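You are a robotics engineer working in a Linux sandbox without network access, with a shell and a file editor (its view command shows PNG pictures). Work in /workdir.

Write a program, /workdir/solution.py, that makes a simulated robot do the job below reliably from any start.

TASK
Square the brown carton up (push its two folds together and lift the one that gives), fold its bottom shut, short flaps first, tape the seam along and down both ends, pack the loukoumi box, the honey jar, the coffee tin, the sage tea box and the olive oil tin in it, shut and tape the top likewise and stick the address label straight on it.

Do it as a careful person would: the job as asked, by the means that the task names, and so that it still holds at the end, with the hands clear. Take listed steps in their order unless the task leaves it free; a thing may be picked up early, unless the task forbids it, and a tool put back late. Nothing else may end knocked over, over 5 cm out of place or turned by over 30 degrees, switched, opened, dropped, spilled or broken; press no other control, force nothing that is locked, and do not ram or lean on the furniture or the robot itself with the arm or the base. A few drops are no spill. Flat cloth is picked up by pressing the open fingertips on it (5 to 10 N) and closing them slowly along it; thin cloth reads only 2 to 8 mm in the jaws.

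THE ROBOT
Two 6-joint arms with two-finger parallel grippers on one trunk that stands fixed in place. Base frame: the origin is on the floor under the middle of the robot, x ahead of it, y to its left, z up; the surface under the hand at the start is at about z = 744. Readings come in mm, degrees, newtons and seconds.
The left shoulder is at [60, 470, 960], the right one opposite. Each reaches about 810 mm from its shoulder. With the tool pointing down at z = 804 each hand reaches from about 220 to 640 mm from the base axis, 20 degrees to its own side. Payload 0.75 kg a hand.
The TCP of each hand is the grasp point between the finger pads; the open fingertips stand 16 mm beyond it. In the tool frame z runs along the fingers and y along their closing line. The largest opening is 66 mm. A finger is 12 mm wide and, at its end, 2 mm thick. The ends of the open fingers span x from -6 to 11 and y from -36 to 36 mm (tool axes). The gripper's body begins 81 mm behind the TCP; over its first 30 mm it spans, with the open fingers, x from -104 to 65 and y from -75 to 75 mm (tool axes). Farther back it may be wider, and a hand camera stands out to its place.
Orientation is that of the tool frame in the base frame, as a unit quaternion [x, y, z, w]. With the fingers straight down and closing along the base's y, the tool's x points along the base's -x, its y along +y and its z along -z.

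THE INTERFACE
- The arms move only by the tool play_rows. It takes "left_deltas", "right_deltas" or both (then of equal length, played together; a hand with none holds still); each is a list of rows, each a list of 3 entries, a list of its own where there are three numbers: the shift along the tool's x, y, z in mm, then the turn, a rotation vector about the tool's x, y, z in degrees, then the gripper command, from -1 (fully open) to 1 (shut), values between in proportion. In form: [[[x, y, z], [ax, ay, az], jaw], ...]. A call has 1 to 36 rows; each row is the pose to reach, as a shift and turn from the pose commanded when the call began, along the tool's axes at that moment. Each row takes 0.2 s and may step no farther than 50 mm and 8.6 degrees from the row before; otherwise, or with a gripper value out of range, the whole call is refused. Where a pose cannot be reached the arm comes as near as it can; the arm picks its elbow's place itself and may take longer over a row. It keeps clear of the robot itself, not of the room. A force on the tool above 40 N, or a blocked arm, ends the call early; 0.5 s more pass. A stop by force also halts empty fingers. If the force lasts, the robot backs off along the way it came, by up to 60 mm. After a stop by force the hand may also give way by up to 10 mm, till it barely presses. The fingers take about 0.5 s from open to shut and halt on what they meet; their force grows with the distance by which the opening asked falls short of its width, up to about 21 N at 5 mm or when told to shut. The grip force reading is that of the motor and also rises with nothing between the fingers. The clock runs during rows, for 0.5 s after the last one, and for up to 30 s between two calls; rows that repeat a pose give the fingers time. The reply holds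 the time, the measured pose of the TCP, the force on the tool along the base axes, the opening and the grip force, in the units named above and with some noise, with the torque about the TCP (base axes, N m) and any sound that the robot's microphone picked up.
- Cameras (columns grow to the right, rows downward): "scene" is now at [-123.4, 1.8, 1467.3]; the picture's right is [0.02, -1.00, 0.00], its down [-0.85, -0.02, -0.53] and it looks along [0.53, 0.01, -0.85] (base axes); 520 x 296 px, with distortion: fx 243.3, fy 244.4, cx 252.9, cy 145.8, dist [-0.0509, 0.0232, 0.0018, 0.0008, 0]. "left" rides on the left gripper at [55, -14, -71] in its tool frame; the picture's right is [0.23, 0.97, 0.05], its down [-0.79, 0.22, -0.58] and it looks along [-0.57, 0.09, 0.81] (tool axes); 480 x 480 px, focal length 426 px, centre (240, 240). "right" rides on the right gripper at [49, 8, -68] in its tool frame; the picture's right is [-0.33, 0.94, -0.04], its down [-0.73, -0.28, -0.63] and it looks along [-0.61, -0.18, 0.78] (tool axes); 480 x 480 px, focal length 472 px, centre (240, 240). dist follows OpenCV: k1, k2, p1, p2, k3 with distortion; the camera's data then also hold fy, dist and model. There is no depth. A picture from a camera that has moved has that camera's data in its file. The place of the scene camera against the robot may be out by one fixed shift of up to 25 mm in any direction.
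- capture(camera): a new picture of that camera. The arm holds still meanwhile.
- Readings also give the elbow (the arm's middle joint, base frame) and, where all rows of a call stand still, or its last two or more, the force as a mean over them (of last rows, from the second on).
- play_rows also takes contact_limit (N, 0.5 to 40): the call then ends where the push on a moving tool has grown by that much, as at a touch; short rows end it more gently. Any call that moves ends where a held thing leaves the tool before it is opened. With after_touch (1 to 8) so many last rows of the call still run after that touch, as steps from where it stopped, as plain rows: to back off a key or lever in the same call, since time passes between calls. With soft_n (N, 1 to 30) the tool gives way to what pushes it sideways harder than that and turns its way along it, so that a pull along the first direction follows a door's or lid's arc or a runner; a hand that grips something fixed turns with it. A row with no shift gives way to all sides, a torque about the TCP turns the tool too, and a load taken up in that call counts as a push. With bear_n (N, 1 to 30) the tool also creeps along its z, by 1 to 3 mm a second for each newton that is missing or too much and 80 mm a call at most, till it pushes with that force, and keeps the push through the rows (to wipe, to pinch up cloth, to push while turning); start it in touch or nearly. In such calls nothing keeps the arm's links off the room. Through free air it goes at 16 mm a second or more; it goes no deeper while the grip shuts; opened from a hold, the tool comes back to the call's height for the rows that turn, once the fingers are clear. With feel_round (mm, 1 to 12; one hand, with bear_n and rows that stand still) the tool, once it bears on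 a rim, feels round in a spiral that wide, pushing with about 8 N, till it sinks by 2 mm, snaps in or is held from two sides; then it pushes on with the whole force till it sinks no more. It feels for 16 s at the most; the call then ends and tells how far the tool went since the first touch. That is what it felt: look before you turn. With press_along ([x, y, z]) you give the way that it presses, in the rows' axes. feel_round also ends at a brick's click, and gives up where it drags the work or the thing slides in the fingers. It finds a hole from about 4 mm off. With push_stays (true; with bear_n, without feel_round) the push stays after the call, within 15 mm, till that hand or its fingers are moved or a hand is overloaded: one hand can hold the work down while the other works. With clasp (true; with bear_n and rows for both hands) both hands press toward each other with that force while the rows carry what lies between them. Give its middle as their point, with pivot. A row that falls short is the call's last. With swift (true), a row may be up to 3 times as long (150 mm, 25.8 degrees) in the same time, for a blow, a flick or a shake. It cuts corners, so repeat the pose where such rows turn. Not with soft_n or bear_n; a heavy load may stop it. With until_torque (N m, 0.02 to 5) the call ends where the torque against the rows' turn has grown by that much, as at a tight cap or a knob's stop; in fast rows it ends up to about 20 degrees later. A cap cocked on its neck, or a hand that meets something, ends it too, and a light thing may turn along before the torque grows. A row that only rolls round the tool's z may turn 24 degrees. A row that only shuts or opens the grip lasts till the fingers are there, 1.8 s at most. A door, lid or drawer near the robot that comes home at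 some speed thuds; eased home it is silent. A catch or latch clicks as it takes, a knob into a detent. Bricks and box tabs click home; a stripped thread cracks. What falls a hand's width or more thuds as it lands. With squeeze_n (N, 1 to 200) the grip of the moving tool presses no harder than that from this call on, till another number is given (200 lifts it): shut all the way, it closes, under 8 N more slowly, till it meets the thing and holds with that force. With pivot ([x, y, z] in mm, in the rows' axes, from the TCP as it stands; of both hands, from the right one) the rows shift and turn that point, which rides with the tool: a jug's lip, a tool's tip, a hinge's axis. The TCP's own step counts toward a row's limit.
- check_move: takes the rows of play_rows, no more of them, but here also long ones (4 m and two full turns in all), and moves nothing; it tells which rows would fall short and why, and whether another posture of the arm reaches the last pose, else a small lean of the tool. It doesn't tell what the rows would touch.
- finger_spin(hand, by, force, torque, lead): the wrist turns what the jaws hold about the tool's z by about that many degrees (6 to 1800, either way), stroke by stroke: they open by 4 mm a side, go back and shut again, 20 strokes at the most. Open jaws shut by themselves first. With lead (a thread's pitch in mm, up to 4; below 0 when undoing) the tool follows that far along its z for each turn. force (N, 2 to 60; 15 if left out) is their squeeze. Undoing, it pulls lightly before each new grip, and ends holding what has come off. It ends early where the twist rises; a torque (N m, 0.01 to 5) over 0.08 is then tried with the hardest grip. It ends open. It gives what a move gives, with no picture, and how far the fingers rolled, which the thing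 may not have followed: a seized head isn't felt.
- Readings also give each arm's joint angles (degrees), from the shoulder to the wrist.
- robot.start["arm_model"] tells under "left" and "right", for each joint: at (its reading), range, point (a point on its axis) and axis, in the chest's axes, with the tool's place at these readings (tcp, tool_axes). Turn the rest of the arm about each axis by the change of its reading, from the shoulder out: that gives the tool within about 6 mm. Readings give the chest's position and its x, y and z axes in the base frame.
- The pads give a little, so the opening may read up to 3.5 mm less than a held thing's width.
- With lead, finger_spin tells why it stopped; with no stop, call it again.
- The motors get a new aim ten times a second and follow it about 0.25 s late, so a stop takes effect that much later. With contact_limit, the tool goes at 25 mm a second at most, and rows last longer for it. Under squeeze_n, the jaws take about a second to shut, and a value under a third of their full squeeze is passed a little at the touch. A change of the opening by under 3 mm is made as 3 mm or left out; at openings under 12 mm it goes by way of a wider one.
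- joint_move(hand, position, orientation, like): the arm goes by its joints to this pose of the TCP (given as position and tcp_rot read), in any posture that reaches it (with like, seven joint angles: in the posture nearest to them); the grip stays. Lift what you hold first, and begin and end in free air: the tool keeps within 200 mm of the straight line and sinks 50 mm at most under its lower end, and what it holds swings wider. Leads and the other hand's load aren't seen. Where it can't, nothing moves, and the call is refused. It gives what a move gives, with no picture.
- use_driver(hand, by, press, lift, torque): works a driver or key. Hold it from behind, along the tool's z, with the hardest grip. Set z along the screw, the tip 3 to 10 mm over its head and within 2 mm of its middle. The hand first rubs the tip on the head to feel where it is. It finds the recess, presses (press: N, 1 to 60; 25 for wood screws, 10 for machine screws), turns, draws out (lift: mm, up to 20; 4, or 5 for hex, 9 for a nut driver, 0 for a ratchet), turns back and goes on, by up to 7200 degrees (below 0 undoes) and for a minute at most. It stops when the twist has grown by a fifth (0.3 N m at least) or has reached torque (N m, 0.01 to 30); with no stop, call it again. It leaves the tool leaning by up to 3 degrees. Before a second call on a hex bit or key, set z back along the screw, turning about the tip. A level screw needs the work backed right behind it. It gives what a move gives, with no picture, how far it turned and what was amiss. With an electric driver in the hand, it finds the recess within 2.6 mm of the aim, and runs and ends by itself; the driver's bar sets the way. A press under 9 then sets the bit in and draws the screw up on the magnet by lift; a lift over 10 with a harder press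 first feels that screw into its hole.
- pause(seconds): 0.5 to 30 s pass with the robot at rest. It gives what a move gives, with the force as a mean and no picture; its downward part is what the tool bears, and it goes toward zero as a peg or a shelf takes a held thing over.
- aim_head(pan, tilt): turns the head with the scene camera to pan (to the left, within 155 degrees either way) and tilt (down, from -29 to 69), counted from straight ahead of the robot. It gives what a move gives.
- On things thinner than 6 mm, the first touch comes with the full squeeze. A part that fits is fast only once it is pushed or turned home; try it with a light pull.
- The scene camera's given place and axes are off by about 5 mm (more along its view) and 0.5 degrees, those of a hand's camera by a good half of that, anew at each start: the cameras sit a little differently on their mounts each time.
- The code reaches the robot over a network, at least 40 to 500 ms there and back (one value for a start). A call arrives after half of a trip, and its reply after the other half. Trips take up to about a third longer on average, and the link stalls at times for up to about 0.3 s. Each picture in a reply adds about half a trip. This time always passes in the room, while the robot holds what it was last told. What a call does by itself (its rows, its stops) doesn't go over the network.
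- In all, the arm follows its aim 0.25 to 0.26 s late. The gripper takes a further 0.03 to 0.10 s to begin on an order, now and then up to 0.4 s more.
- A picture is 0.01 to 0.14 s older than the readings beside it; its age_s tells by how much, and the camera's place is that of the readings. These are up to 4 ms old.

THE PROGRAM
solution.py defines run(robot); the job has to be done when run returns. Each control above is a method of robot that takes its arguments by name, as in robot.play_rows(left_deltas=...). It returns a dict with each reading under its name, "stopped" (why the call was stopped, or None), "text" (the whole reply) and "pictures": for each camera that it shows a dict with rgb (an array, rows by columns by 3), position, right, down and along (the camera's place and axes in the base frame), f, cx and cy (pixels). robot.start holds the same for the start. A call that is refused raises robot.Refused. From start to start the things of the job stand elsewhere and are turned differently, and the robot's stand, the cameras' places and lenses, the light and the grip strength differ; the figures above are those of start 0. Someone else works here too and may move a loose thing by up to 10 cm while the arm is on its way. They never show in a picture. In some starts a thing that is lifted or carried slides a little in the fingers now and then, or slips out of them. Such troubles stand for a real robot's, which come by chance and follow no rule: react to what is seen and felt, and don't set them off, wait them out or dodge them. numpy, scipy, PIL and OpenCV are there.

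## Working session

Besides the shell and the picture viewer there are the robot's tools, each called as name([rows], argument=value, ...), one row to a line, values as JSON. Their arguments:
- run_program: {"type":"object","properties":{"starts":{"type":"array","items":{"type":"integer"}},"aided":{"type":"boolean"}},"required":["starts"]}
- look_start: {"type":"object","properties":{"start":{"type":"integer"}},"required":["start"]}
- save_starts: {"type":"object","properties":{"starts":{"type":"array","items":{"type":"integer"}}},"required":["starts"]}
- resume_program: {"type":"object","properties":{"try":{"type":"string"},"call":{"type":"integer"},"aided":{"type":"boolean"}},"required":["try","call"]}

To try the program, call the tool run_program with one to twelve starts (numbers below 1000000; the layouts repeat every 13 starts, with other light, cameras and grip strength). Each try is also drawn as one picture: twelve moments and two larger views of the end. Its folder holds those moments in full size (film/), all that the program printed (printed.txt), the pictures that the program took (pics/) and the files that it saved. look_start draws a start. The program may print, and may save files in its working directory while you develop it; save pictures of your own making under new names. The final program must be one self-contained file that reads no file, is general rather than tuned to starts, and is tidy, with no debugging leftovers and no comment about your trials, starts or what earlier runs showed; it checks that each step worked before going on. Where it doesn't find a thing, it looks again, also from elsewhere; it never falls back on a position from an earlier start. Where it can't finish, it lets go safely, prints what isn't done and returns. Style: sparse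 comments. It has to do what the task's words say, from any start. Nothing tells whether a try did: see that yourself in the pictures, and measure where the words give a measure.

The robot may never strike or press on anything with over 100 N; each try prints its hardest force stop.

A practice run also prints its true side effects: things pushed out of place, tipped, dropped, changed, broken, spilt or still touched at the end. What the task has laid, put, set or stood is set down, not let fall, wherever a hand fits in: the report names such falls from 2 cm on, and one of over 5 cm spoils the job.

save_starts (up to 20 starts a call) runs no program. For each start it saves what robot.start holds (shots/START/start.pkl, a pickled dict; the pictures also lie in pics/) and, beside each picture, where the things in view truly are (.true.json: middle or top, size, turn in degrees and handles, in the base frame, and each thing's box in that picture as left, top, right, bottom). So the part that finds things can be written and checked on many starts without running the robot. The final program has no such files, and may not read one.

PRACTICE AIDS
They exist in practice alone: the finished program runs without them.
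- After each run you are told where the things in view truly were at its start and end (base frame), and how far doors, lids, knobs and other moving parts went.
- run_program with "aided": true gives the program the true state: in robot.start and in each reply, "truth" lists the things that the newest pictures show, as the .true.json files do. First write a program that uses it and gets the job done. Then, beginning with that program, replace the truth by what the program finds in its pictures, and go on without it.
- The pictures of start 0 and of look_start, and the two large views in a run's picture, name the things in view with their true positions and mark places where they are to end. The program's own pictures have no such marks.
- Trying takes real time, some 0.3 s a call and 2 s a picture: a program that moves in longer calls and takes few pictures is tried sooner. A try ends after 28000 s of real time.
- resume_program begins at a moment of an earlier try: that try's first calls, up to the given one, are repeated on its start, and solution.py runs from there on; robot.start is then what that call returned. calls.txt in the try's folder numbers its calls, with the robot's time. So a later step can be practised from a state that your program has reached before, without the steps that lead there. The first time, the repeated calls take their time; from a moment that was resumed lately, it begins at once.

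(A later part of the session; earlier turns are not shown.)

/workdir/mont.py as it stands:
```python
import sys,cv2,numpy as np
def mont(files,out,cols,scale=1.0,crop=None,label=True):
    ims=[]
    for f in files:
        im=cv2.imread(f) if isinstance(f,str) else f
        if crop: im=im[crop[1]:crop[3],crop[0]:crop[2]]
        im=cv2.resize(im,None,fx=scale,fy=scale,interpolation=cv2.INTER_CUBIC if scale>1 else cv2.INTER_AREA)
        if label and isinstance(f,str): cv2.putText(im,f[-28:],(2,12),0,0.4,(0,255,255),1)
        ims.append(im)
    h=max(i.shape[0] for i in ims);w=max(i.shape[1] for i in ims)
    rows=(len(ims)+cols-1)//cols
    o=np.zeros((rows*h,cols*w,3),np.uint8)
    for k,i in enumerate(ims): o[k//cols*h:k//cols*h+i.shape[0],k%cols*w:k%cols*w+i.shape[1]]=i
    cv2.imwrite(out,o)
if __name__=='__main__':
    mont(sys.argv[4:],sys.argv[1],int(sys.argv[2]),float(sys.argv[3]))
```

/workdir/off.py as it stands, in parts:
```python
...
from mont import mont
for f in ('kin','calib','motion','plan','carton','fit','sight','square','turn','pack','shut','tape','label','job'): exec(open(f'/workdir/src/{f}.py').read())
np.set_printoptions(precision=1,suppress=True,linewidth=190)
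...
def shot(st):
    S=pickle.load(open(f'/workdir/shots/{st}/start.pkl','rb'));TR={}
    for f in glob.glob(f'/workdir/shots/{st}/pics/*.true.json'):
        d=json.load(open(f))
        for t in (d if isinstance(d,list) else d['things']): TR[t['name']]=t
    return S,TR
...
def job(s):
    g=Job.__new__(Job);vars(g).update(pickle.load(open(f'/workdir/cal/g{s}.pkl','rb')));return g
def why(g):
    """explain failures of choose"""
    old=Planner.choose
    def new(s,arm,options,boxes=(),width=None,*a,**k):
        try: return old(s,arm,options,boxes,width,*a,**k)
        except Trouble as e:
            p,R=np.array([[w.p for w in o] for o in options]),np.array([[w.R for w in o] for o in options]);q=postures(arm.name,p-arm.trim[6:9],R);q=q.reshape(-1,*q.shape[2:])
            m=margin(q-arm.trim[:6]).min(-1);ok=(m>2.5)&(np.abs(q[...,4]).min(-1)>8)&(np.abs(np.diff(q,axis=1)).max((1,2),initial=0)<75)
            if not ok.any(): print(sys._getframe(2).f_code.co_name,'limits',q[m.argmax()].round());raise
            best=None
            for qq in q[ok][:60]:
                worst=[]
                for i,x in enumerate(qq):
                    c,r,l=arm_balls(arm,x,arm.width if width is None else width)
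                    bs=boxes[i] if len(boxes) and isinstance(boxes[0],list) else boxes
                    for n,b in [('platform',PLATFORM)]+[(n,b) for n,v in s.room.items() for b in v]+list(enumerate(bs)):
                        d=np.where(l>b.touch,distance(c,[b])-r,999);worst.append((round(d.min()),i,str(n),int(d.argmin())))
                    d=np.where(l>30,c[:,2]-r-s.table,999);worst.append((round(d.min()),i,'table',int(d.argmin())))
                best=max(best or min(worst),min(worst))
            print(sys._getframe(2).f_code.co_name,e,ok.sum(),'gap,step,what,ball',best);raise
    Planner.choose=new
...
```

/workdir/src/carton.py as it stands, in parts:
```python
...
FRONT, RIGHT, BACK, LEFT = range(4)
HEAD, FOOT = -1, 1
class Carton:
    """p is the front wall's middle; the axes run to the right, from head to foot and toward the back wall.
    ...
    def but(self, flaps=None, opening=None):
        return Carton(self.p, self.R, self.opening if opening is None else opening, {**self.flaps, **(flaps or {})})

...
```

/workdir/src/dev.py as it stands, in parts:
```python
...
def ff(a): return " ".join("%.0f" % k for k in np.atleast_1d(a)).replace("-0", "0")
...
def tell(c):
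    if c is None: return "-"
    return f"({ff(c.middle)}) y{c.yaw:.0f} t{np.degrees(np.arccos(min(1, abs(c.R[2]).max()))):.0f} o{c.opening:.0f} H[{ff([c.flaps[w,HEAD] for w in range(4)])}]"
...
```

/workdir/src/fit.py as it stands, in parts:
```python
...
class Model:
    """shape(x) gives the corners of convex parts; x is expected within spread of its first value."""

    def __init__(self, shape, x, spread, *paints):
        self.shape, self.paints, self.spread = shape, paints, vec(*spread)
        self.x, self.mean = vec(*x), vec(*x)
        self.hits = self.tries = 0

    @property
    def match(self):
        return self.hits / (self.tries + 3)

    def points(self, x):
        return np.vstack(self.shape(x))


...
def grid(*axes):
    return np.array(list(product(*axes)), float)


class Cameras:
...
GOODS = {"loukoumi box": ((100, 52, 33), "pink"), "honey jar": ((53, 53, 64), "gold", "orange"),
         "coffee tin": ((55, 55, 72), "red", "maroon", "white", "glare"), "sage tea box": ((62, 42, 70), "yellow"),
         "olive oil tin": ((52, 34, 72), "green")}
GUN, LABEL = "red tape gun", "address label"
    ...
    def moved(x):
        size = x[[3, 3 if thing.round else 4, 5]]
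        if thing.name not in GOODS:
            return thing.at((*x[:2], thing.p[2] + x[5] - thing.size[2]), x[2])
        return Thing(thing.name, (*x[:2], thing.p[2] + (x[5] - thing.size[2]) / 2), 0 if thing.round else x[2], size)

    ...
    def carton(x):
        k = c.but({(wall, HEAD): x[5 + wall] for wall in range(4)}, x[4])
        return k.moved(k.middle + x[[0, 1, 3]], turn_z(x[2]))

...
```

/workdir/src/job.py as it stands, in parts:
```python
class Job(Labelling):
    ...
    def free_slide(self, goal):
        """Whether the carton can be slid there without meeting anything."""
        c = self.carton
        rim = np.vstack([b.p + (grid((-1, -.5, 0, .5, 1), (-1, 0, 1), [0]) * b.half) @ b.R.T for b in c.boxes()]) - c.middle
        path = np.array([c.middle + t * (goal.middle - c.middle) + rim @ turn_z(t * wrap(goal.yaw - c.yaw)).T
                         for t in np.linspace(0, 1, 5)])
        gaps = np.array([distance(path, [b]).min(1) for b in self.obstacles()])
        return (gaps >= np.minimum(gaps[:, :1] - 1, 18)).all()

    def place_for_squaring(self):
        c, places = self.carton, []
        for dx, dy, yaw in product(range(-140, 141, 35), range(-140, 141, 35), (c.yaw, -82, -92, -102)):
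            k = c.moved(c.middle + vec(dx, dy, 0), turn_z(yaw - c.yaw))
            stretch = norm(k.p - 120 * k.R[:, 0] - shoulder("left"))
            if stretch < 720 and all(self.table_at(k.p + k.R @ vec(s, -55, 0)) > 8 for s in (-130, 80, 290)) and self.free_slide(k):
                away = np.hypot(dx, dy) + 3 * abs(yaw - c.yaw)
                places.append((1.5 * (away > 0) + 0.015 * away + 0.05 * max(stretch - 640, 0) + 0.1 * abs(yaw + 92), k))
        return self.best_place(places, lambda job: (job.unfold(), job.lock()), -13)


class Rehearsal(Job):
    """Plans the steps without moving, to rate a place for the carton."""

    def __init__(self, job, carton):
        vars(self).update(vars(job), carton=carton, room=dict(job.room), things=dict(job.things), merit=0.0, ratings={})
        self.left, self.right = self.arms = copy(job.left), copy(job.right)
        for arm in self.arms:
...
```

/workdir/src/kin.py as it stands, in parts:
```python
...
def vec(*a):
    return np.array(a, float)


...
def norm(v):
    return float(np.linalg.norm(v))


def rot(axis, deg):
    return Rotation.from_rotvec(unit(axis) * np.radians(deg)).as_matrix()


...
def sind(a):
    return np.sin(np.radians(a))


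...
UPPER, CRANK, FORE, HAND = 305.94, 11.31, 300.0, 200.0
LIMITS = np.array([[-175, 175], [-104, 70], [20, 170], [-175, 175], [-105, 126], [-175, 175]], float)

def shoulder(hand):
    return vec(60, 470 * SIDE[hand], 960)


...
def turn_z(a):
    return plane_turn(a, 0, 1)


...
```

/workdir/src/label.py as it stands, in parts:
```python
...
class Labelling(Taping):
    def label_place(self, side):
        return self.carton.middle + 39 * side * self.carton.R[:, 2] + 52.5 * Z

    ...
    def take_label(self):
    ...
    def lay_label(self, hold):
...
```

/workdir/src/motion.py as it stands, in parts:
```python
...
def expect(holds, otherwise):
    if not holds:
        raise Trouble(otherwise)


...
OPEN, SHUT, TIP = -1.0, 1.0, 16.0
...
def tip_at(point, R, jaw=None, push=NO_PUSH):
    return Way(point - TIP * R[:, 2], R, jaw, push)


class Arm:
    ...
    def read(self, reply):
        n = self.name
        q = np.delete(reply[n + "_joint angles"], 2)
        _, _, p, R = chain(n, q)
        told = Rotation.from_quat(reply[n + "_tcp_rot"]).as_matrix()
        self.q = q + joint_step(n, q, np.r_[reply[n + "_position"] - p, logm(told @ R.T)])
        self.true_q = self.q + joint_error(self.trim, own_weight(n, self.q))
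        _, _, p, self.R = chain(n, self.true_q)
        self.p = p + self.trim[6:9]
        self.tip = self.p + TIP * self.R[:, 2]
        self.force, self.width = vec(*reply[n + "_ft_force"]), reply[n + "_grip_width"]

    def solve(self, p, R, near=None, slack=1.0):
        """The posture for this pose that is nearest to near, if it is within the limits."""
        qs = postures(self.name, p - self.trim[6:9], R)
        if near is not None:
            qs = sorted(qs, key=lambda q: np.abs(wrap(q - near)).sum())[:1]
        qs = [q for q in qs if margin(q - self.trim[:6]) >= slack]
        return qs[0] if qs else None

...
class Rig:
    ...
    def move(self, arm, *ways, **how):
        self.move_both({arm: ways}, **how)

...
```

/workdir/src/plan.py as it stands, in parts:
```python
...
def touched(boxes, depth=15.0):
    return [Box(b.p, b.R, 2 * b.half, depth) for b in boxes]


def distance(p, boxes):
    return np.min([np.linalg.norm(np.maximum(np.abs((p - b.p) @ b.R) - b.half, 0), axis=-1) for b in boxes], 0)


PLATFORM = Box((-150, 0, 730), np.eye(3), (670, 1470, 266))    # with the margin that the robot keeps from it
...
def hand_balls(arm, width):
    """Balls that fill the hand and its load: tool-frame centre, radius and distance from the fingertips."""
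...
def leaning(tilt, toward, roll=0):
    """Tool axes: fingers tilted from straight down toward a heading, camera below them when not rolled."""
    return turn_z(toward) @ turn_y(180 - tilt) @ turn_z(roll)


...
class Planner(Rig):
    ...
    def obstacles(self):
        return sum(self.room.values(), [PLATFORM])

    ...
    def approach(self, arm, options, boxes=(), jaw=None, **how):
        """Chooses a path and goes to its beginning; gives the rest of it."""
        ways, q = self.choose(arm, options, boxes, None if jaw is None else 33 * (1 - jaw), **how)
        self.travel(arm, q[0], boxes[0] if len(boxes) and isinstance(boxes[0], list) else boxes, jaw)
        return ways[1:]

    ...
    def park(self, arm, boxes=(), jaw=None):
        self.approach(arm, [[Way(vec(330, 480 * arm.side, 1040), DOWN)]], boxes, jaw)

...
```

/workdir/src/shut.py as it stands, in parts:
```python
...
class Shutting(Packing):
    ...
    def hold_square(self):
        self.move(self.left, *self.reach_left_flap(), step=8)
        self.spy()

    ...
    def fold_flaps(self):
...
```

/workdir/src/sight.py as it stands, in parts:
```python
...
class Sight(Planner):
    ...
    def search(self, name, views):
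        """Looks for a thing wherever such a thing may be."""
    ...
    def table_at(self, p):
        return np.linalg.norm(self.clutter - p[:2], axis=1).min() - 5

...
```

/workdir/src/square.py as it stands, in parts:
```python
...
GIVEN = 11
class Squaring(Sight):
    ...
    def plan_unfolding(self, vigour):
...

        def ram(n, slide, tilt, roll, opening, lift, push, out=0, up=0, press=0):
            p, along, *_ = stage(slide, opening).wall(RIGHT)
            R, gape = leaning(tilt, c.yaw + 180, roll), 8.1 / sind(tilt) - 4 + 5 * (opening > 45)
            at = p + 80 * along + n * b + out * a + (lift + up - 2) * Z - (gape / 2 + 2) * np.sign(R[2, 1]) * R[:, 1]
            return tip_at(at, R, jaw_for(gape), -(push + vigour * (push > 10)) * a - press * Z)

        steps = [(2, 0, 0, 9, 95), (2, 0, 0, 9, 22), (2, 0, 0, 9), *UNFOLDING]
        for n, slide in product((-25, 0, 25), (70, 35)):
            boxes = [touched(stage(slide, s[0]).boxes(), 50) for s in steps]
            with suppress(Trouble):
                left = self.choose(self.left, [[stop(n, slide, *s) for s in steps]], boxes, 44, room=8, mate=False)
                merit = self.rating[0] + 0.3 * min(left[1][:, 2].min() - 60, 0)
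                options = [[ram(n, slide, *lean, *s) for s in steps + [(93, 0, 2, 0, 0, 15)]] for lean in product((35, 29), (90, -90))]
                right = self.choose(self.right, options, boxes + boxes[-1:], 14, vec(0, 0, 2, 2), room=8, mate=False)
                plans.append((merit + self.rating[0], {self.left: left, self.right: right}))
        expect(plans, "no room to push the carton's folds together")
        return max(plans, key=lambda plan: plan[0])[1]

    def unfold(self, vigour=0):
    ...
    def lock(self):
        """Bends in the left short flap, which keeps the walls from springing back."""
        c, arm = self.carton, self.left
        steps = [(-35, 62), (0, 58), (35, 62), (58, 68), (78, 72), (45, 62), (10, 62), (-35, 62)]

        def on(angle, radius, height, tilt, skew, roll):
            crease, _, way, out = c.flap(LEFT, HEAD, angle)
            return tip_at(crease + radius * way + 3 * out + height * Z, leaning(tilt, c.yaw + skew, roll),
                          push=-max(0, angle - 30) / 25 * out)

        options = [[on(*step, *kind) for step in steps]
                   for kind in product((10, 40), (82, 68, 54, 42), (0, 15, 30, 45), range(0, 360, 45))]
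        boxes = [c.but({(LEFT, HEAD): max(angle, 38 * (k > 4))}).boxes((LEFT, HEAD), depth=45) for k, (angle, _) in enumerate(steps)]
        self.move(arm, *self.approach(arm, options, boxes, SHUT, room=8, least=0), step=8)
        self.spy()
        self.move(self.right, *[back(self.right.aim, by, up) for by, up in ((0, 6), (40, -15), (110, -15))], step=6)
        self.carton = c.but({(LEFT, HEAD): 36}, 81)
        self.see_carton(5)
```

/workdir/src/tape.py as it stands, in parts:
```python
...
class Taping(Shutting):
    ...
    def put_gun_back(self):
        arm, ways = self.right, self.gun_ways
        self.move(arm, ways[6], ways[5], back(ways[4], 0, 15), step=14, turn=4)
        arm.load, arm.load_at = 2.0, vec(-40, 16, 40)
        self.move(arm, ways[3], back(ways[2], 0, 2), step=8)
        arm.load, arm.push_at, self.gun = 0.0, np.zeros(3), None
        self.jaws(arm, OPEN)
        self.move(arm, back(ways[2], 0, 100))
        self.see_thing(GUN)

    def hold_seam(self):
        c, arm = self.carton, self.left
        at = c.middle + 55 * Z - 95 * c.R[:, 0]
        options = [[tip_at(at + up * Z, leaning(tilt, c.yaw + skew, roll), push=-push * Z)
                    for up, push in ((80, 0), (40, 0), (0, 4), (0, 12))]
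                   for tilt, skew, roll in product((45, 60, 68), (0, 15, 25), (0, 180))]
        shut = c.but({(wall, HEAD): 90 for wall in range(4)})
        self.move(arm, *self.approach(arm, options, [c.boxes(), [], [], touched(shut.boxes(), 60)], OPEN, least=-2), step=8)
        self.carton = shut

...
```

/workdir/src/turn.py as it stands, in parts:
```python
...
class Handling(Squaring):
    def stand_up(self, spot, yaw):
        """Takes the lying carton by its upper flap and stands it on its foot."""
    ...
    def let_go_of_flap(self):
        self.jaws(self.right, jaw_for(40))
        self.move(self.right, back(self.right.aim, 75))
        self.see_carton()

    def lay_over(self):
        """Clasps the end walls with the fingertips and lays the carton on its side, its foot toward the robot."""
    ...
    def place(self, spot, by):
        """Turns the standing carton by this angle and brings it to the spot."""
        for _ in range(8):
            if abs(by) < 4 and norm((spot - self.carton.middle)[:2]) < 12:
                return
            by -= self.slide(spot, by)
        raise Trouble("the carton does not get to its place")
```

View /workdir/v/a.png

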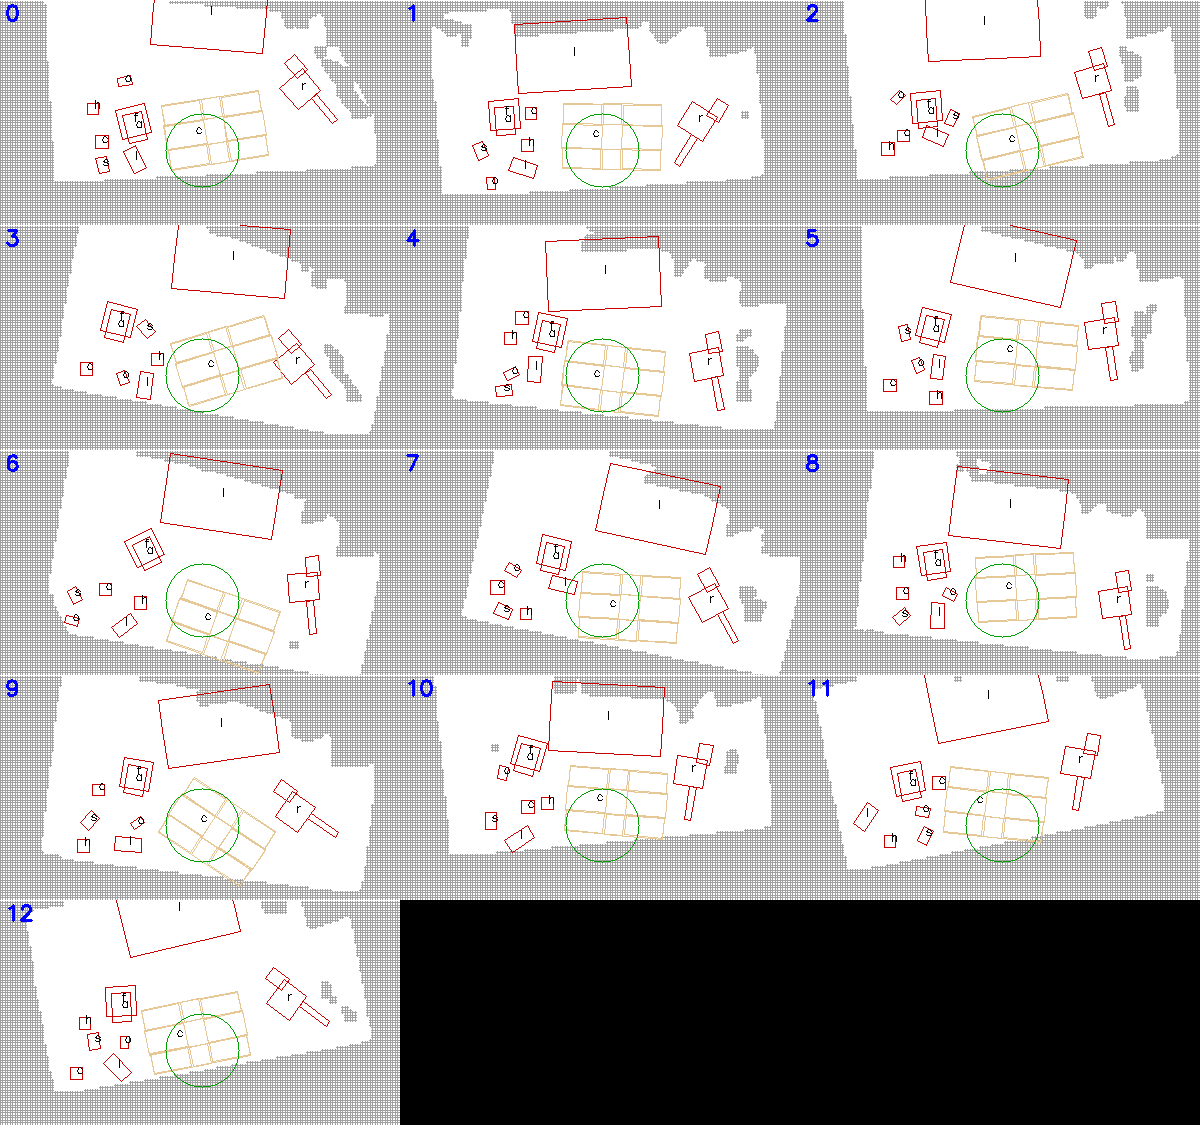

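```bash
cd /workdir && python3 - <<'E'
import re
def sub(f,a,b,n=1):
    s=open('src/'+f+'.py').read();assert a in s,(f,a);open('src/'+f+'.py','w').write(s.replace(a,b,n))
sub('tape','''        at = c.middle + 55 * Z - 95 * c.R[:, 0]
        options = [[tip_at(at + up * Z, leaning(tilt, c.yaw + skew, roll), push=-push * Z)
                    for up, push in ((80, 0), (40, 0), (0, 4), (0, 12))]
                   for tilt, skew, roll in product((45, 60, 68), (0, 15, 25), (0, 180))]
        shut = c.but({(wall, HEAD): 90 for wall in range(4)})
        self.move(arm, *self.approach(arm, options, [c.boxes(), [], [], touched(shut.boxes(), 60)], OPEN, least=-2), step=8)
''','''        kinds = grid((45, 60, 68), (0, 12, 25), (0, 180))
        options = [[tip_at(c.middle + (55 + up) * Z - (90 - 33 * sind(skew)) * c.R[:, 0], leaning(tilt, c.yaw + skew, roll),
                           push=-push * Z) for up, push in ((80, 0), (40, 0), (0, 4), (0, 12))] for tilt, skew, roll in kinds]
        shut = c.but({(wall, HEAD): 90 for wall in range(4)})
        boxes = [c.boxes(), [], [], touched(shut.boxes(), 60)]
        self.move(arm, *self.approach(arm, options, boxes, OPEN, costs=0.25 * kinds[:, 1], room=8, least=-2), step=8)
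''')
sub('tape','arm.load, arm.push_at, self.gun = 0.0, np.zeros(3), None','arm.load, arm.push_at, arm.held, self.gun = 0.0, np.zeros(3), [], None')
sub('label','39 * side','36 * side')
E
cat > ed.py <<'E'
def sub(f,a,b,n=1):
    s=open('/workdir/src/'+f+'.py').read();assert a in s,(f,a);open('/workdir/src/'+f+'.py','w').write(s.replace(a,b,n))
def put(f,text):
    """replaces the def of that name (method or function)"""
    import re
    s=open('/workdir/src/'+f+'.py').read();text=text.strip('\n')+'\n'
    ind,name=re.match(r'( *)def (\w+)',text).groups()
    m=re.search(rf'^{ind}def {name}\(.*\n(?:\n*{ind} .*\n)*',s,re.M);assert m,name
    open('/workdir/src/'+f+'.py','w').write(s[:m.start()]+text+s[m.end():])
def cut(f,name):
    import re
    s=open('/workdir/src/'+f+'.py').read();m=re.search(rf'^( *)def {name}\(.*\n(?:\n*\1 .*\n)*\n?',s,re.M);open('/workdir/src/'+f+'.py','w').write(s[:m.start()]+s[m.end():])
E
cat > t4.py <<'E'
from off import *
import time
def standing(g,x,y,yaw,foot=0):
    c=Carton((0,0,0),rot(turn_z(yaw)[:,0],-90)@turn_z(yaw),86).but({(w,FOOT):foot for w in range(4)});return c.moved(vec(x,y,g.table+c.stand))
T={}
def rate(g,c,k,f):
    r=Rehearsal(g,c);t=time.time()
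    try: f(r);o='%.0f'%-r.merit
    except Trouble as e: o='--'
    T[k]=max(T.get(k,0),round(time.time()-t,1));return k+o
def spot(g):
    best=[]
    for x,y in product(range(340,541,10),range(-100,-281,-10)):
        p=vec(x,y,g.table+30);best.append((0.05*norm(p[:2]-[390,-160])+0.3*max(175-distance(p,sum(g.room.values(),[])),0)+0.15*max(145-g.table_at(p),0),x,y))
    return min(best)[1:]
if __name__=='__main__':
  for s in map(int,sys.argv[1:]):
    g=job(s);t=time.time();k=g.place_for_squaring();T['sq']=max(T.get('sq',0),time.time()-t);o=f'{s} sq({ff((k.middle-g.carton.middle)[:2])} {k.yaw-g.carton.yaw:.0f}) {g.rating[0]:.0f}' if k else f'{s} NONE'
    x,y=spot(g);yaw=-92;c=standing(g,x,y,yaw);r=Rehearsal(g,k);r.unfold();r.lock();shut=c.but({(w,HEAD):90 for w in range(4)});top=standing(g,x,y,yaw,90)
    half={(w,HEAD):86 if w%2 else 52 for w in range(4)};ts=top.but({(w,HEAD):90 for w in range(4)})
    print(o,(x,y),rate(g,r.carton,'up',lambda r:r.stand_up(c.middle,yaw)),rate(g,r.carton,'+fo',lambda r:(r.stand_up(c.middle,yaw),r.hold_square(),r.let_go_of_flap(),r.fold_flaps())),
      rate(g,c.but(half),'ta',Job.lay_strip),rate(g,shut,'pl',lambda r:r.place(c.middle,180)),rate(g,shut,'pl-',lambda r:r.place(c.middle,-180)),rate(g,shut,'ov',Job.lay_over),rate(g,shut,'+up',lambda r:(r.lay_over(),r.park(r.left),r.stand_up(c.middle,yaw))),
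      rate(g,top,'|fo',Job.fold_flaps),rate(g,top.but(half),'ta',Job.lay_strip),rate(g,ts,'pl',lambda r:r.place(ts.middle,180)),rate(g,ts,'pl-',lambda r:r.place(ts.middle,-180)),rate(g,ts,'la',lambda r:r.lay_label(r.take_label())),flush=True)
  print(T)
E
time ./par t4.py
```

```text
0 sq(-70 -35 -11) -17 (440, -140) up5 +fo22 ta5 pl17 pl-19 ov-- +up-- |fo17 ta5 pl18 pl-22 la25
1 sq(-70 -35 -11) -14 (400, -160) up6 +fo22 ta7 pl14 pl-21 ov7 +up15 |fo17 ta7 pl15 pl-18 la25
2 sq(-35 35 -15) -9 (470, -160) up-- +fo-- ta5 pl33 pl-33 ov8 +up16 |fo18 ta5 pl33 pl--- la32
3 sq(-105 0 -19) -14 (400, -190) up-- +fo-- ta5 pl14 pl-18 ov6 +up15 |fo16 ta4 pl16 pl-30 la28
4 sq(0 0 0) -11 (390, -160) up6 +fo22 ta5 pl14 pl-21 ov7 +up15 |fo17 ta5 pl14 pl-15 la26
5 sq(-105 35 4) -15 (410, -160) up6 +fo21 ta5 pl13 pl-19 ov7 +up15 |fo17 ta5 pl15 pl-29 la--
6 sq(35 35 0) -13 (390, -160) up6 +fo22 ta6 pl14 pl-20 ov7 +up16 |fo17 ta6 pl15 pl-14 la--
{'sq': 12.083407878875732, 'up': 0.1, '+fo': 0.5, 'ta': 0.3, 'pl': 8.7, 'pl-': 8.6, 'ov': 0.2, '+up': 0.3, '|fo': 0.4, 'la': 0.3}
Traceback (most recent call last):
  File "/workdir/t4.py", line 19, in <module>
    x,y=spot(g);yaw=-92;c=standing(g,x,y,yaw);r=Rehearsal(g,k);r.unfold();r.lock();shut=c.but({(w,HEAD):90 for w in range(4)});top=standing(g,x,y,yaw,90)
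                                                               ~~~~~~~~^^
  File "<string>", line 60, in unfold
  File "<string>", line 28, in plan_unfolding
AttributeError: 'NoneType' object has no attribute 'R'
real	3m26.903s
user	3m27.339s
sys	0m0.374s
```

```bash
cd /workdir && cat > t5.py <<'E'
from t4 import *
g=job(7);c=g.carton;print(tell(c))
for dx,dy in [(0,0),(0,-35),(-35,-35),(0,-70),(-35,-70),(-70,-70),(-70,-35),(-70,0)]:
    k=c.moved(c.middle+vec(dx,dy,0));print(dx,dy,ff(norm(k.p - 120 * k.R[:, 0] - shoulder("left"))),ff([g.table_at(k.p + k.R @ vec(s, -55, 0)) for s in (-130, 80, 290)]),g.free_slide(k),rate(g,k,'un',Job.unfold),rate(g,k,'lo',lambda r:(r.unfold(),r.lock())))
why(g)
def tr(f):
    try: f()
    except Trouble as e: print('  ->',e)
tr(lambda:Rehearsal(g,c.moved(c.middle+vec(-35,-35,0))).unfold())
g=job(0);tr(lambda:Rehearsal(g,standing(g,440,-140,-92).but({(w,HEAD):90 for w in range(4)})).lay_over())
for s,d,y in ((2,(-35,35,0),-15),(3,(-105,0,0),-19)):
    g=job(s);c=g.carton;k=c.moved(c.middle+d,turn_z(y)).but({(LEFT,HEAD):36},81);k=k.moved(k.middle+70*k.R[:,0]);print(tell(k));tr(lambda:Rehearsal(g,k).stand_up(vec(*spot(g),0),-92))
for s in (5,6):
    g=job(s);r=Rehearsal(g,standing(g,*spot(g),-92,90).but({(w,HEAD):90 for w in range(4)}));print(g.things[LABEL].p,g.things[LABEL].yaw);tr(lambda:r.lay_label(r.take_label()))
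E
python3 t5.py 2>&1 | cut -c1-150 | grep -v '^ \['
```

```text
(369 -279 751) y-94 t0 o2 H[0 0 0 0]
0 0 671 82 109 134 True un-- lo--
0 -35 700 87 113 139 False un-- lo--
-35 -35 684 55 80 105 False un-- lo--
0 -70 729 92 119 146 False un-- lo--
-35 -70 714 57 84 111 False un-- lo--
-70 -70 701 23 49 76 False un-- lo--
-70 -35 670 22 49 72 False un8 lo--
-70 0 640 13 39 66 False un5 lo--
plan_unfolding no room for the right hand (-7 mm) 8 gap,step,what,ball (-7, 3, 'red tape gun', 24)
plan_unfolding no room for the right hand (-7 mm) 8 gap,step,what,ball (-7, 3, 'red tape gun', 24)
plan_unfolding no room for the right hand (-10 mm) 8 gap,step,what,ball (-10, 2, 'red tape gun', 27)
plan_unfolding no room for the right hand (-10 mm) 8 gap,step,what,ball (-10, 2, 'red tape gun', 27)
plan_unfolding limits [[ 57.  56.  42.  17.  63. -42.]
plan_unfolding no room for the right hand (-11 mm) 8 gap,step,what,ball (-11, 2, 'red tape gun', 43)
  -> no room to push the carton's folds together
approach no room for the left hand (-4 mm) 32 gap,step,what,ball (-4, 9, 'address label', 52)
  -> no room for the left hand (-4 mm)
(418 -239 830) y-92 t0 o81 H[0 0 0 36]
(351 -269 825) y-92 t0 o81 H[0 0 0 36]
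[575.5 111.5 814.2] -103.68796706638904
plan_laying limits [[  42.   73.   11.   70.  100. -155.]
plan_laying limits [[ 42.  73.  11.  70. 100.  25.]
plan_laying limits [[  45.   73.   18.   76.   78. -169.]
plan_laying limits [[45. 73. 18. 76. 78. 11.]
plan_laying no room for the left hand (1 mm) 4 gap,step,what,ball (1, 5, '0', 33)
plan_laying no room for the left hand (1 mm) 4 gap,step,what,ball (1, 5, '0', 42)
take_label no room for the left hand (-3 mm) 18 gap,step,what,ball (-3, 2, 'olive oil tin', 38)
  -> no room for the left hand (-3 mm)
[585.3  52.3 807.6] -63.79911146165893
plan_laying limits [[  43.   73.   11.   70.   99. -155.]
plan_laying limits [[43. 73. 11. 70. 99. 25.]
plan_laying limits [[  46.   64.   34. -102.  -75.    2.]
plan_laying limits [[ 46.  64.  34.  78.  75.   2.]
take_label no room for the left hand (-2 mm) 4 gap,step,what,ball (-2, 0, '9', 43)
  -> no room for the left hand (-2 mm)
```

```bash
cd /workdir && cat > t5.py <<'E'
from t4 import *
def tr(f):
    try: f()
    except Trouble as e: print('  ->',e)
for s,d,y in ((2,(-35,35,0),-92),(3,(-105,0,0),-92)):
    g=job(s);c=g.carton;k=c.moved(c.middle+d,turn_z(y-c.yaw));r=Rehearsal(g,k);r.unfold();r.lock();print(tell(r.carton));tr(lambda:Rehearsal(g,r.carton).stand_up(vec(*spot(g),0),-92))
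g=job(7);c=g.carton
g.free_slide=lambda k:True
for yaw in (-86,-94,-102,-110):
  for dx in (40,20,0,-20,-40):
    o=''
    for dy in (40,20,0,-20):
        k=c.moved(c.middle+vec(dx,dy,0),turn_z(yaw-c.yaw));rim=np.vstack([b.p + (grid((-1, -.5, 0, .5, 1), (-1, 0, 1), [0]) * b.half) @ b.R.T for b in k.boxes()])
        o+=' | %3.0f %s %s'%(distance(rim,sum(g.room.values(),[])).min(),rate(g,k,'',Job.unfold),rate(g,k,'',lambda r:(r.unfold(),r.lock())))
    print(yaw,dx,o)
E
python3 t5.py 2>&1 | cut -c1-150 | grep -v '^ \['
```

```text
(446 568 830) y-92 t0 o81 H[0 0 0 36]
  -> no room for the right hand (-inf mm)
(383 627 825) y-92 t0 o81 H[0 0 0 36]
  -> no room for the right hand (-inf mm)
-86 40  |   0 -- -- |   0 -- -- |  11 -- -- |  22 -- --
-86 20  |   0 -- -- |   0 -- -- |   9 -- -- |  17 -- --
-86 0  |   0 -- -- |   0 -- -- |  10 -- -- |  26 -- --
-86 -20  |   0 -- -- |   0 -- -- |   6 -- -- |  20 -- --
-86 -40  |   0 -- -- |   0 -- -- |  11 -- -- |  25 -- --
-94 40  |   0 -- -- |   0 -- -- |  13 -- -- |  21 -- --
-94 20  |   0 -- -- |   0 -- -- |  18 -- -- |  19 -- --
-94 0  |   0 -- -- |   0 -- -- |  20 -- -- |  13 -- --
-94 -20  |   0 -- -- |   5 -- -- |  24 -- -- |  20 -- --
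-94 -40  |   0 6 -- |   3 7 -- |  23 6 -- |  14 -- --
-102 40  |   0 -- -- |   0 -- -- |  19 -- -- |  12 -- --
-102 20  |   0 -- -- |   4 -- -- |  23 -- -- |  14 -- --
-102 0  |   0 -- -- |   7 -- -- |  27 -- -- |   8 -- --
-102 -20  |   0 4 10 |  12 5 12 |  28 9 15 |  10 9 15
-102 -40  |   0 6 12 |  17 7 13 |  18 -- -- |   3 11 18
-110 40  |   0 -- -- |   0 -- -- |  14 -- -- |  14 -- --
-110 20  |   0 -- -- |   5 -- -- |  20 -- -- |   1 -- --
-110 0  |   0 -- -- |  10 -- -- |  16 -- -- |   6 -- --
-110 -20  |   0 -- -- |  14 -- -- |   7 -- -- |   0 -- --
-110 -40  |   5 -- -- |  24 -- -- |  17 -- -- |   0 -- --
```

```bash
cd /workdir && python3 - <<'E'
from ed import *
sub('motion','''        self.tip = self.p + TIP * self.R[:, 2]
''','')
sub('motion','''    def solve(self, p, R, near''','''    @property
    def tip(self):
        return self.p + TIP * self.R[:, 2]

    def solve(self, p, R, near''')
put('job','''
    def best_place(self, places, steps, fair, patience=40):
        """Of these places, each with a cost, the one at which the steps can be done best."""
        found = []
        for cost, place in sorted(places, key=lambda place: place[0])[:10 * patience]:
            if len(found) >= patience or any(merit > fair - cost for merit, _ in found):
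                break
            with suppress(Trouble):
                rehearsal = Rehearsal(self, self.carton)
                steps(rehearsal, place)
                found.append((rehearsal.merit - cost, place))
        expect(found, "there is no room to work on the carton")
        self.rating = max(found, key=lambda f: f[0])
        return self.rating[1]
''')
sub('job','for b in self.obstacles()])','for b in self.obstacles() if b is not PLATFORM])')
sub('job','gaps[:, :1] - 1, 18)).all()','gaps[:, :1] - 1, 15)).all() and path[-1, :, 0].min() > 165')
put('job','''
    def place_for_squaring(self):
        c, places = self.carton, []
        for dx, dy, yaw in product(range(-140, 141, 20), range(-120, 121, 20), (c.yaw, -84, -93, -102)):
            k = c.moved(c.middle + vec(dx, dy, 0), turn_z(yaw - c.yaw))
            stretch = norm(k.p - 120 * k.R[:, 0] - shoulder("left"))
            if stretch < 720 and all(self.table_at(k.p + k.R @ vec(s, -55, 0)) > 8 for s in (-130, 80, 290)) and self.free_slide(k):
                away = np.hypot(dx, dy) + 3 * abs(yaw - c.yaw)
                places.append((1.5 * (away > 0) + 0.015 * away + 0.05 * max(stretch - 640, 0) + 0.1 * abs(yaw + 92), k))

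        def steps(job, place):
            job.carton = place
            job.unfold()
            job.lock()

        return self.best_place(places, steps, -13)
''')
s=open('t4.py').read()
s=s.replace("rate(g,shut,'pl',lambda r:r.place(c.middle,180)),rate(g,shut,'pl-',lambda r:r.place(c.middle,-180)),","").replace("rate(g,ts,'pl',lambda r:r.place(ts.middle,180)),rate(g,ts,'pl-',lambda r:r.place(ts.middle,-180)),","").replace("lambda r:r.lay_label(r.take_label())","lambda r:([r.room.pop(k) for k in GOODS],r.lay_label(r.take_label()))")
open('t4.py','w').write(s)
E
time ./par t4.py
```

```text
0 sq(-60 0 -3) -16 (440, -140) up7 +fo22 ta5 ov-- +up-- |fo17 ta5 la25
1 sq(-20 40 7) -16 (400, -160) up7 +fo22 ta7 ov7 +up15 |fo17 ta7 la25
2 sq(-40 60 -16) -14 (470, -160) up11 +fo27 ta5 ov8 +up16 |fo18 ta5 la32
3 sq(-80 20 -20) -18 (400, -190) up7 +fo22 ta5 ov6 +up15 |fo16 ta4 la26
4 sq(0 0 0) -12 (390, -160) up6 +fo23 ta5 ov7 +up15 |fo17 ta5 la24
5 sq(-80 60 3) -13 (410, -160) up7 +fo22 ta5 ov7 +up15 |fo17 ta5 la24
6 sq(80 40 7) -13 (390, -160) up6 +fo23 ta6 ov7 +up16 |fo17 ta6 la--
{'sq': 20.392672061920166, 'up': 0.1, '+fo': 0.5, 'ta': 0.3, 'ov': 0.2, '+up': 0.3, '|fo': 0.4, 'la': 0.3}
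7 sq(-20 0 -8) -22 (390, -230) up6 +fo24 ta6 ov6 +up15 |fo18 ta6 la32
8 sq(-100 0 -15) -22 (380, -160) up6 +fo22 ta16 ov7 +up15 |fo17 ta17 la25
Traceback (most recent call last):
  File "/workdir/t4.py", line 18, in <module>
    g=job(s);t=time.time();k=g.place_for_squaring();T['sq']=max(T.get('sq',0),time.time()-t);o=f'{s} sq({ff((k.middle-g.carton.middle)[:2])} {k.yaw-g.carton.yaw:.0f}) {g.rating[0]:.0f}' if k else f'{s} NONE'
                             ~~~~~~~~~~~~~~~~~~~~^^
  File "<string>", line 41, in place_for_squaring
  File "<string>", line 14, in best_place
  File "<string>", line 11, in expect
off.Trouble: there is no room to work on the carton
real	1m12.186s
user	2m15.649s
sys	0m0.414s
```

```bash
cd /workdir && cat > t5.py <<'E'
from t4 import *
for s in map(int,sys.argv[1:]):
  g=job(s);c=g.carton;print(s,tell(c))
  for dx in range(60,-141,-40):
    o=''
    for yaw in (-75,-84,-93,-102):
     o+=' |'
     for dy in (80,40,0,-40):
        k=c.moved(c.middle+vec(dx,dy,0),turn_z(yaw-c.yaw));rim=np.vstack([b.p + (grid((-1, -.5, 0, .5, 1), (-1, 0, 1), [0]) * b.half) @ b.R.T for b in k.boxes()])
        w='S' if norm(k.p - 120 * k.R[:, 0] - shoulder("left"))>=720 else 'T' if not all(g.table_at(k.p + k.R @ vec(s, -55, 0)) > 8 for s in (-130, 80, 290)) else 'O' if distance(rim,sum(g.room.values(),[])).min()<15 else 'F' if not g.free_slide(k) else ''
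        if w in ('','F'):
            u=rate(g,k,'',Job.unfold);w+='u' if u=='--' else rate(g,k,'',lambda r:(r.unfold(),r.lock()))
        o+=' %3s'%w
    print('%4d'%dx,o)
E
python3 t5.py 9 10 > /tmp/a.txt & python3 t5.py 11 12 8; wait; cat /tmp/a.txt
```

```text
11 (481 -144 748) y-96 t0 o2 H[0 0 0 0]
  60  |   O   O   O   u |   O   O   O   u |   O   O   O   u |   O   O   O   S
  20  |   O   O   O   u |   O   O   O   u |   O   O   O   u |   O   O   O   u
 -20  |   O   O   O   u |   O   O   O   u |   O   O   O   u |   O   O   T   T
 -60  |   O   O  Fu   u |   O   O   O   u |   O   T   T   T |   T   T   T   T
-100  |   T   T   T   T |   T   T   T   T |   T   T   T   T |   T   T   T   T
-140  |   T   T   T   T |   T   T   T   T |   T   T   T   T |   T   T   T   T
12 (468 -144 743) y-79 t0 o2 H[0 0 0 0]
  60  |   O   O   u   u |   O   O   u   u |   O   O   u   u |   O   O   u   u
  20  |   O   O   O   u |   O   O   u   u |   O   O   u   6 |   O   O   u   u
 -20  |   O   O  18   u |   O   O  14  10 |   O   O   u   7 |   O   T   T   T
 -60  |   O  Fu  --   T |   O  Fu  --  -- |   T   T   T   T |   T   T   T   T
-100  |   T   T   T   T |   T   T   T   T |   T   T   T   T |   T   T   T   T
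-140  |   T   T   T   T |   T   T   T   T |   T   T   T   T |   T   T   T   T
8 (451 -263 737) y-87 t0 o2 H[0 0 0 0]
  60  |   O   O   O   S |   O   O   S   S |   O   O   S   S |   O   S   S   S
  20  |   O   O   O   O |   O   O   O   S |   O   u   u   S |   O   O   S   S
 -20  |   O   O  --  -- |   O   u   u   u |   O   u   u   S |   O   u   u   S
 -60  |   O  --  --   u |   O   u   u   u |   O   u   u   u |   O   u   u   S
-100  |   O   O   u   u |   O  --   u   u |   O  --   u   u |   O   u  16  17
-140  |   T   T   T   T |   T   T   T  Fu |   O  --  --  -- |  Fu  Fu  Fu  Fu
9 (371 -228 738) y-124 t0 o2 H[0 0 0 0]
  60  |   O  Fu  Fu   O |   O  Fu  Fu   O |   O   u  Fu   O |   O   u F10   O
  20  |   O  Fu  Fu   O |   O   u  Fu   O |   O   u  Fu   O |   O   u  Fu   O
 -20  |   O   u   u  Fu |   O  --  Fu   O |   O   u F--   O |   O   u   O   O
 -60  |   T   T   T   T |   O F-- F-- F-- |   u   u  --   O |  Fu  Fu F--   O
-100  |   T   T   T   T |   T   T   T   T |   T   T F-- F-- |   T   T   T  Fu
-140  |   T   T   T   T |   T   T   T   T |   T   T   T   T |   T   T   T   T
10 (491 -225 751) y-95 t0 o2 H[0 0 0 0]
  60  |   O   O   O   S |   O   O   O   S |   O   O   S   S |   O   S   S   S
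  20  |   O   O   O   O |   O   O   u   O |   O   O   u   S |   O   O   S   S
 -20  |   O   O   u   O |   O   O   u   O |   O   O   u   O |   O   O   O   S
 -60  |   O   O  --   T |   O   O   u   O |   O   u   u   O |   T   T   T   T
-100  |   T   T   T   T |   O   T   T   T |   T   T   T   T |   T   T   T   T
-140  |   T   T   T   T |   T   T   T   T |   T   T   T   T |   T   T   T   T
```

```bash
cd /workdir && python3 - <<'E'
s=open('off.py').read()
s=s.replace("print(sys._getframe(2).f_code.co_name,'limits',q[m.argmax()].round());raise","qq=q[m.argmax()];mm=np.minimum(qq-LIMITS[:,0],LIMITS[:,1]-qq);WHY.append((arm.name[0],'lim',round(m.max()),*map(int,np.unravel_index(mm.argmin(),mm.shape))));raise")
s=s.replace("print(sys._getframe(2).f_code.co_name,e,ok.sum(),'gap,step,what,ball',best);raise","WHY.append((arm.name[0],best[2][:4],best[0],best[1],best[3]));raise").replace("def why(g):","WHY=[]\ndef why(g=None):")
s+='''
def tr(f):
    WHY.clear()
    try: f();return 'ok'
    except Trouble as e: return ' / '.join(ff2(max([w for w in WHY if w[0]==h],key=lambda w:w[2])) for h in 'lr' if any(w[0]==h for w in WHY)) or str(e)
def ff2(w): return ' '.join(map(str,w))
'''
open('off.py','w').write(s)
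E
cat > t6.py <<'E'
from t4 import *
why()
for s,L in {8:[(0,0,-87),(-20,0,-93),(-60,0,-93),(-60,0,-75),(-100,40,-84)],9:[(20,40,-84),(20,0,-93),(-20,0,-93),(20,0,-102),(20,40,-102)],10:[(0,0,-95),(-20,0,-93),(-60,0,-93),(-60,0,-84)],11:[(0,0,-96),(-20,-40,-93),(-20,-80,-93),(0,-60,-100),(-60,-40,-84)]}.items():
  g=job(s);c=g.carton
  for dx,dy,yaw in L:
    r=Rehearsal(g,c.moved(c.middle+vec(dx,dy,0),turn_z(yaw-c.yaw)));u=tr(r.unfold);print(s,dx,dy,yaw,u,'|',u=='ok' and tr(r.lock))
print([(i,ff(b[:4])) for i,b in enumerate(hand_balls(g.left,44))][24:])
E
python3 t6.py
```

```text
8 0 0 -87 l lim -1 3 1 | False
8 -20 0 -93 l lim 2 17 1 | False
8 -60 0 -93 l lim -1 17 1 / r red  -10 2 37 | False
8 -60 0 -75 ok | l 7 -10 4 41
8 -100 40 -84 ok | l 10 -10 4 25
9 20 40 -84 l oliv -7 2 31 / r red  -12 2 43 | False
9 20 0 -93 l oliv -8 2 52 / r red  -2 2 43 | False
9 -20 0 -93 ok | l 9 -6 4 31
9 20 0 -102 l lim 2 17 1 | False
9 20 40 -102 l oliv 0 2 30 | False
10 0 0 -95 l lim -3 17 1 | False
10 -20 0 -93 l lim -2 17 1 | False
10 -60 0 -93 l lim 2 17 1 | False
10 -60 0 -84 l hone -3 17 43 / r red  -1 2 26 | False
11 0 0 -96 l lim 1 17 1 | False
11 -20 -40 -93 l coff -5 2 31 | False
11 -20 -80 -93 ok | ok
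11 0 -60 -100 ok | ok
11 -60 -40 -84 l sage -11 2 52 / r red  -2 2 26 | False
[(24, '-15 -38 -45 10'), (25, '-15 38 -45 10'), (26, '19 -38 -45 10'), (27, '19 38 -45 10'), (28, '-10 -38 -62 10'), (29, '-10 38 -62 10'), (30, '14 -38 -62 10'), (31, '14 38 -62 10'), (32, '-10 -62 -86 14'), (33, '-10 -38 -86 14'), (34, '-10 -13 -86 14'), (35, '-10 13 -86 14'), (36, '-10 38 -86 14'), (37, '-10 62 -86 14'), (38, '10 -62 -86 14'), (39, '10 -38 -86 14'), (40, '10 -13 -86 14'), (41, '10 13 -86 14'), (42, '10 38 -86 14'), (43, '10 62 -86 14'), (44, '-91 -9 -112 17'), (45, '-91 9 -112 17'), (46, '-72 -9 -120 17'), (47, '-72 9 -120 17'), (48, '-48 0 -125 14'), (49, '-10 0 -116 32'), (50, '0 0 -155 36'), (51, '0 0 -200 30'), (52, '55 -10 -81 15'), (53, '35 -10 -86 8')]
```

```bash
cd /workdir && python3 - <<'E'
from ed import *
sub('square','product((-25, 0, 25), (70, 35))','product((-25, 0, 25), (70, 35, 0))')
sub('square','merit = self.rating[0] + 0.3 * min(left[1][:, 2].min() - 60, 0)','merit = self.rating[0] + 0.3 * min(left[1][:3 + GIVEN, 2].min() - 60, 0)')
sub('square','boxes((LEFT, HEAD), depth=45) for k','boxes(LEFT, (LEFT, HEAD), depth=65) for k')
sub('kin','[-104, 70]','[-104, 71]')
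E
sed -i 's/for dy in (80,40,0,-40)/for dy in (60,30,0,-30,-60)/; s/range(60,-141,-40)/range(60,-101,-20)/; s/(-75,-84,-93,-102)/(-84,-93,-102,-111)/' t5.py; python3 t5.py 9 10 > /tmp/a.txt & python3 t5.py 7 8; wait; cat /tmp/a.txt; python3 -c "
from off import *
print([j['range'] for j in shot(0)[0]['arm_model']['left']['joints']])"
```

```text
7 (369 -279 751) y-94 t0 o2 H[0 0 0 0]
  60  |   O   O   O   O   S |   O   O  Fu   S   S |   O   O   S   S   S |   O   S   S   S   S
  40  |   O   O   O   O   S |   O   O   O   O   S |   O   O   u   S   S |   O   O   S   S   S
  20  |   O   O   O   O   O |   O   O   u   u   S |   O   O   u   S   S |   O   O   S   S   S
   0  |   O   O   O   O   O |   O   O   u   O   O |   O   O   u   O   S |   O   O   O   S   S
 -20  |   O   O   O   O   O |   O   O   u   O   O |   O   O  12   O   S |   O   O   O   S   S
 -40  |   T   O   O   O   O |   O   O  --   O   O |   O   O  Fu   O   O |   O  Fu  Fu   O   S
 -60  |   T   T   T   T   T |   O   O  --   O   O |   O   O  Fu   O   O |   T  Fu  Fu   O   S
 -80  |   T   T   T   T   T |   T   T   T   O   O |   O F-- F--   O   O |   T   T   T   T   S
-100  |   T   T   T   T   T |   T   T   T   T   T |   T   T   T   O   O |   T   T   T   T   T
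8 (451 -263 737) y-87 t0 o2 H[0 0 0 0]
  60  |   O   O   S   S   S |   O   O   S   S   S |   S   S   S   S   S |   S   S   S   S   S
  40  |   O   O   O   S   S |   O   O   S   S   S |   O   S   S   S   S |   S   S   S   S   S
  20  |   O   O   O   S   S |   O   u   u   S   S |   O   O   S   S   S |   S   S   S   S   S
   0  |   O   u   u   u   S |   O   u   u   S   S |   O   u   S   S   S |   O   S   S   S   S
 -20  |   u   u   u   u   S |   u   u   u   u   S |   O   u   u   S   S |   O   u   S   S   S
 -40  |   u   u   u   u   u |   O   u   u   u   S |   u   u   u   S   S |   O   u   S   S   S
 -60  |   O   u   u   u   u |   u   u   u   u   S |   u   u   u   u   S |   O   u   u   S   S
 -80  |   u   u   u   u   u |   u   u   u   u   u |   u   u   u   u   S |   u   u   u   S   S
-100  |   O   u   u   u   u |   u  --   u   u   u |   u   u  10   8   S |  Fu  Fu  Fu  Fu   S
9 (371 -228 738) y-124 t0 o2 H[0 0 0 0]
  60  |   O  Fu  Fu   O   O |   u   u  Fu   O   O |   u   u F10   O   S |   O   O   O   S   S
  40  |   O  Fu  Fu   O   O |   u   u  Fu   O   O |   u   u F15   O   S |   u   u  Fu   S   S
  20  |   u   u  Fu   O   O |   u   u  Fu   O   O |   u  13  Fu   O   O |   O   u   O   O   S
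   0  |   u   u   u   O   O |   u   u F--   O   O |   u   u F12   O   O |   O   u   O   O   S
 -20  |   u  --  Fu  Fu   O |   u  -- F--   O   O |   u   u   O   O   O |   O  Fu F14   O   O
 -40  |   u  -- F-- F--   O |   u  --  --   O   O |  Fu  Fu F--   O   O |  Fu  Fu  Fu  Fu   O
 -60  |  Fu F-- F-- F--   O |   u  --  --   O   O |  Fu F-- F-- F--   O |  Fu  Fu  Fu  Fu  Fu
 -80  |   T   T   T   T   O |  Fu F-- F-- F--   O |  Fu F-- F-- F-- F-- |   T   T   T   T   T
-100  |   T   T   T   T   T |   T   T F-- F-- F-- |   T   T   T  Fu  Fu |   T   T   T   T   T
10 (491 -225 751) y-95 t0 o2 H[0 0 0 0]
  60  |   O   O   O   S   S |   O   O   S   S   S |   S   S   S   S   S |   S   S   S   S   S
  40  |   O   O   O   S   S |   O   u   S   S   S |   O   S   S   S   S |   S   S   S   S   S
  20  |   O   u   u   O   S |   O   u   u   S   S |   O   O   S   S   S |   S   S   S   S   S
   0  |   O   u   u   O   S |   O   u   u   O   S |   O   u   O   S   S |   O   S   S   S   S
 -20  |   O   u   u   O   O |   O   u   u   O   S |   O   u   O   S   S |   T   T   S   S   S
 -40  |   O   u   u   O   O |   O   u   u   O   O |   O   u   T   T   S |   T   T   T   S   S
 -60  |   O  13   u   u   O |   O   u   u   O   O |   T   T   T   T   S |   T   T   T   S   S
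 -80  |   O  19  25   u   O |   T   T   T   T   T |   T   T   T   T   T |   T   T   T   T   S
-100  |   T   T   T   T   T |   T   T   T   T   T |   T   T   T   T   T |   T   T   T   T   STraceback (most recent call last):
  File "<string>", line 3, in <module>
    print([j['range'] for j in shot(0)[0]['arm_model']['left']['joints']])
                               ~~~~~~~~~~~~~~~~~~~~~~~~~~~~~~~^^^^^^^^^^
KeyError: 'joints'
```

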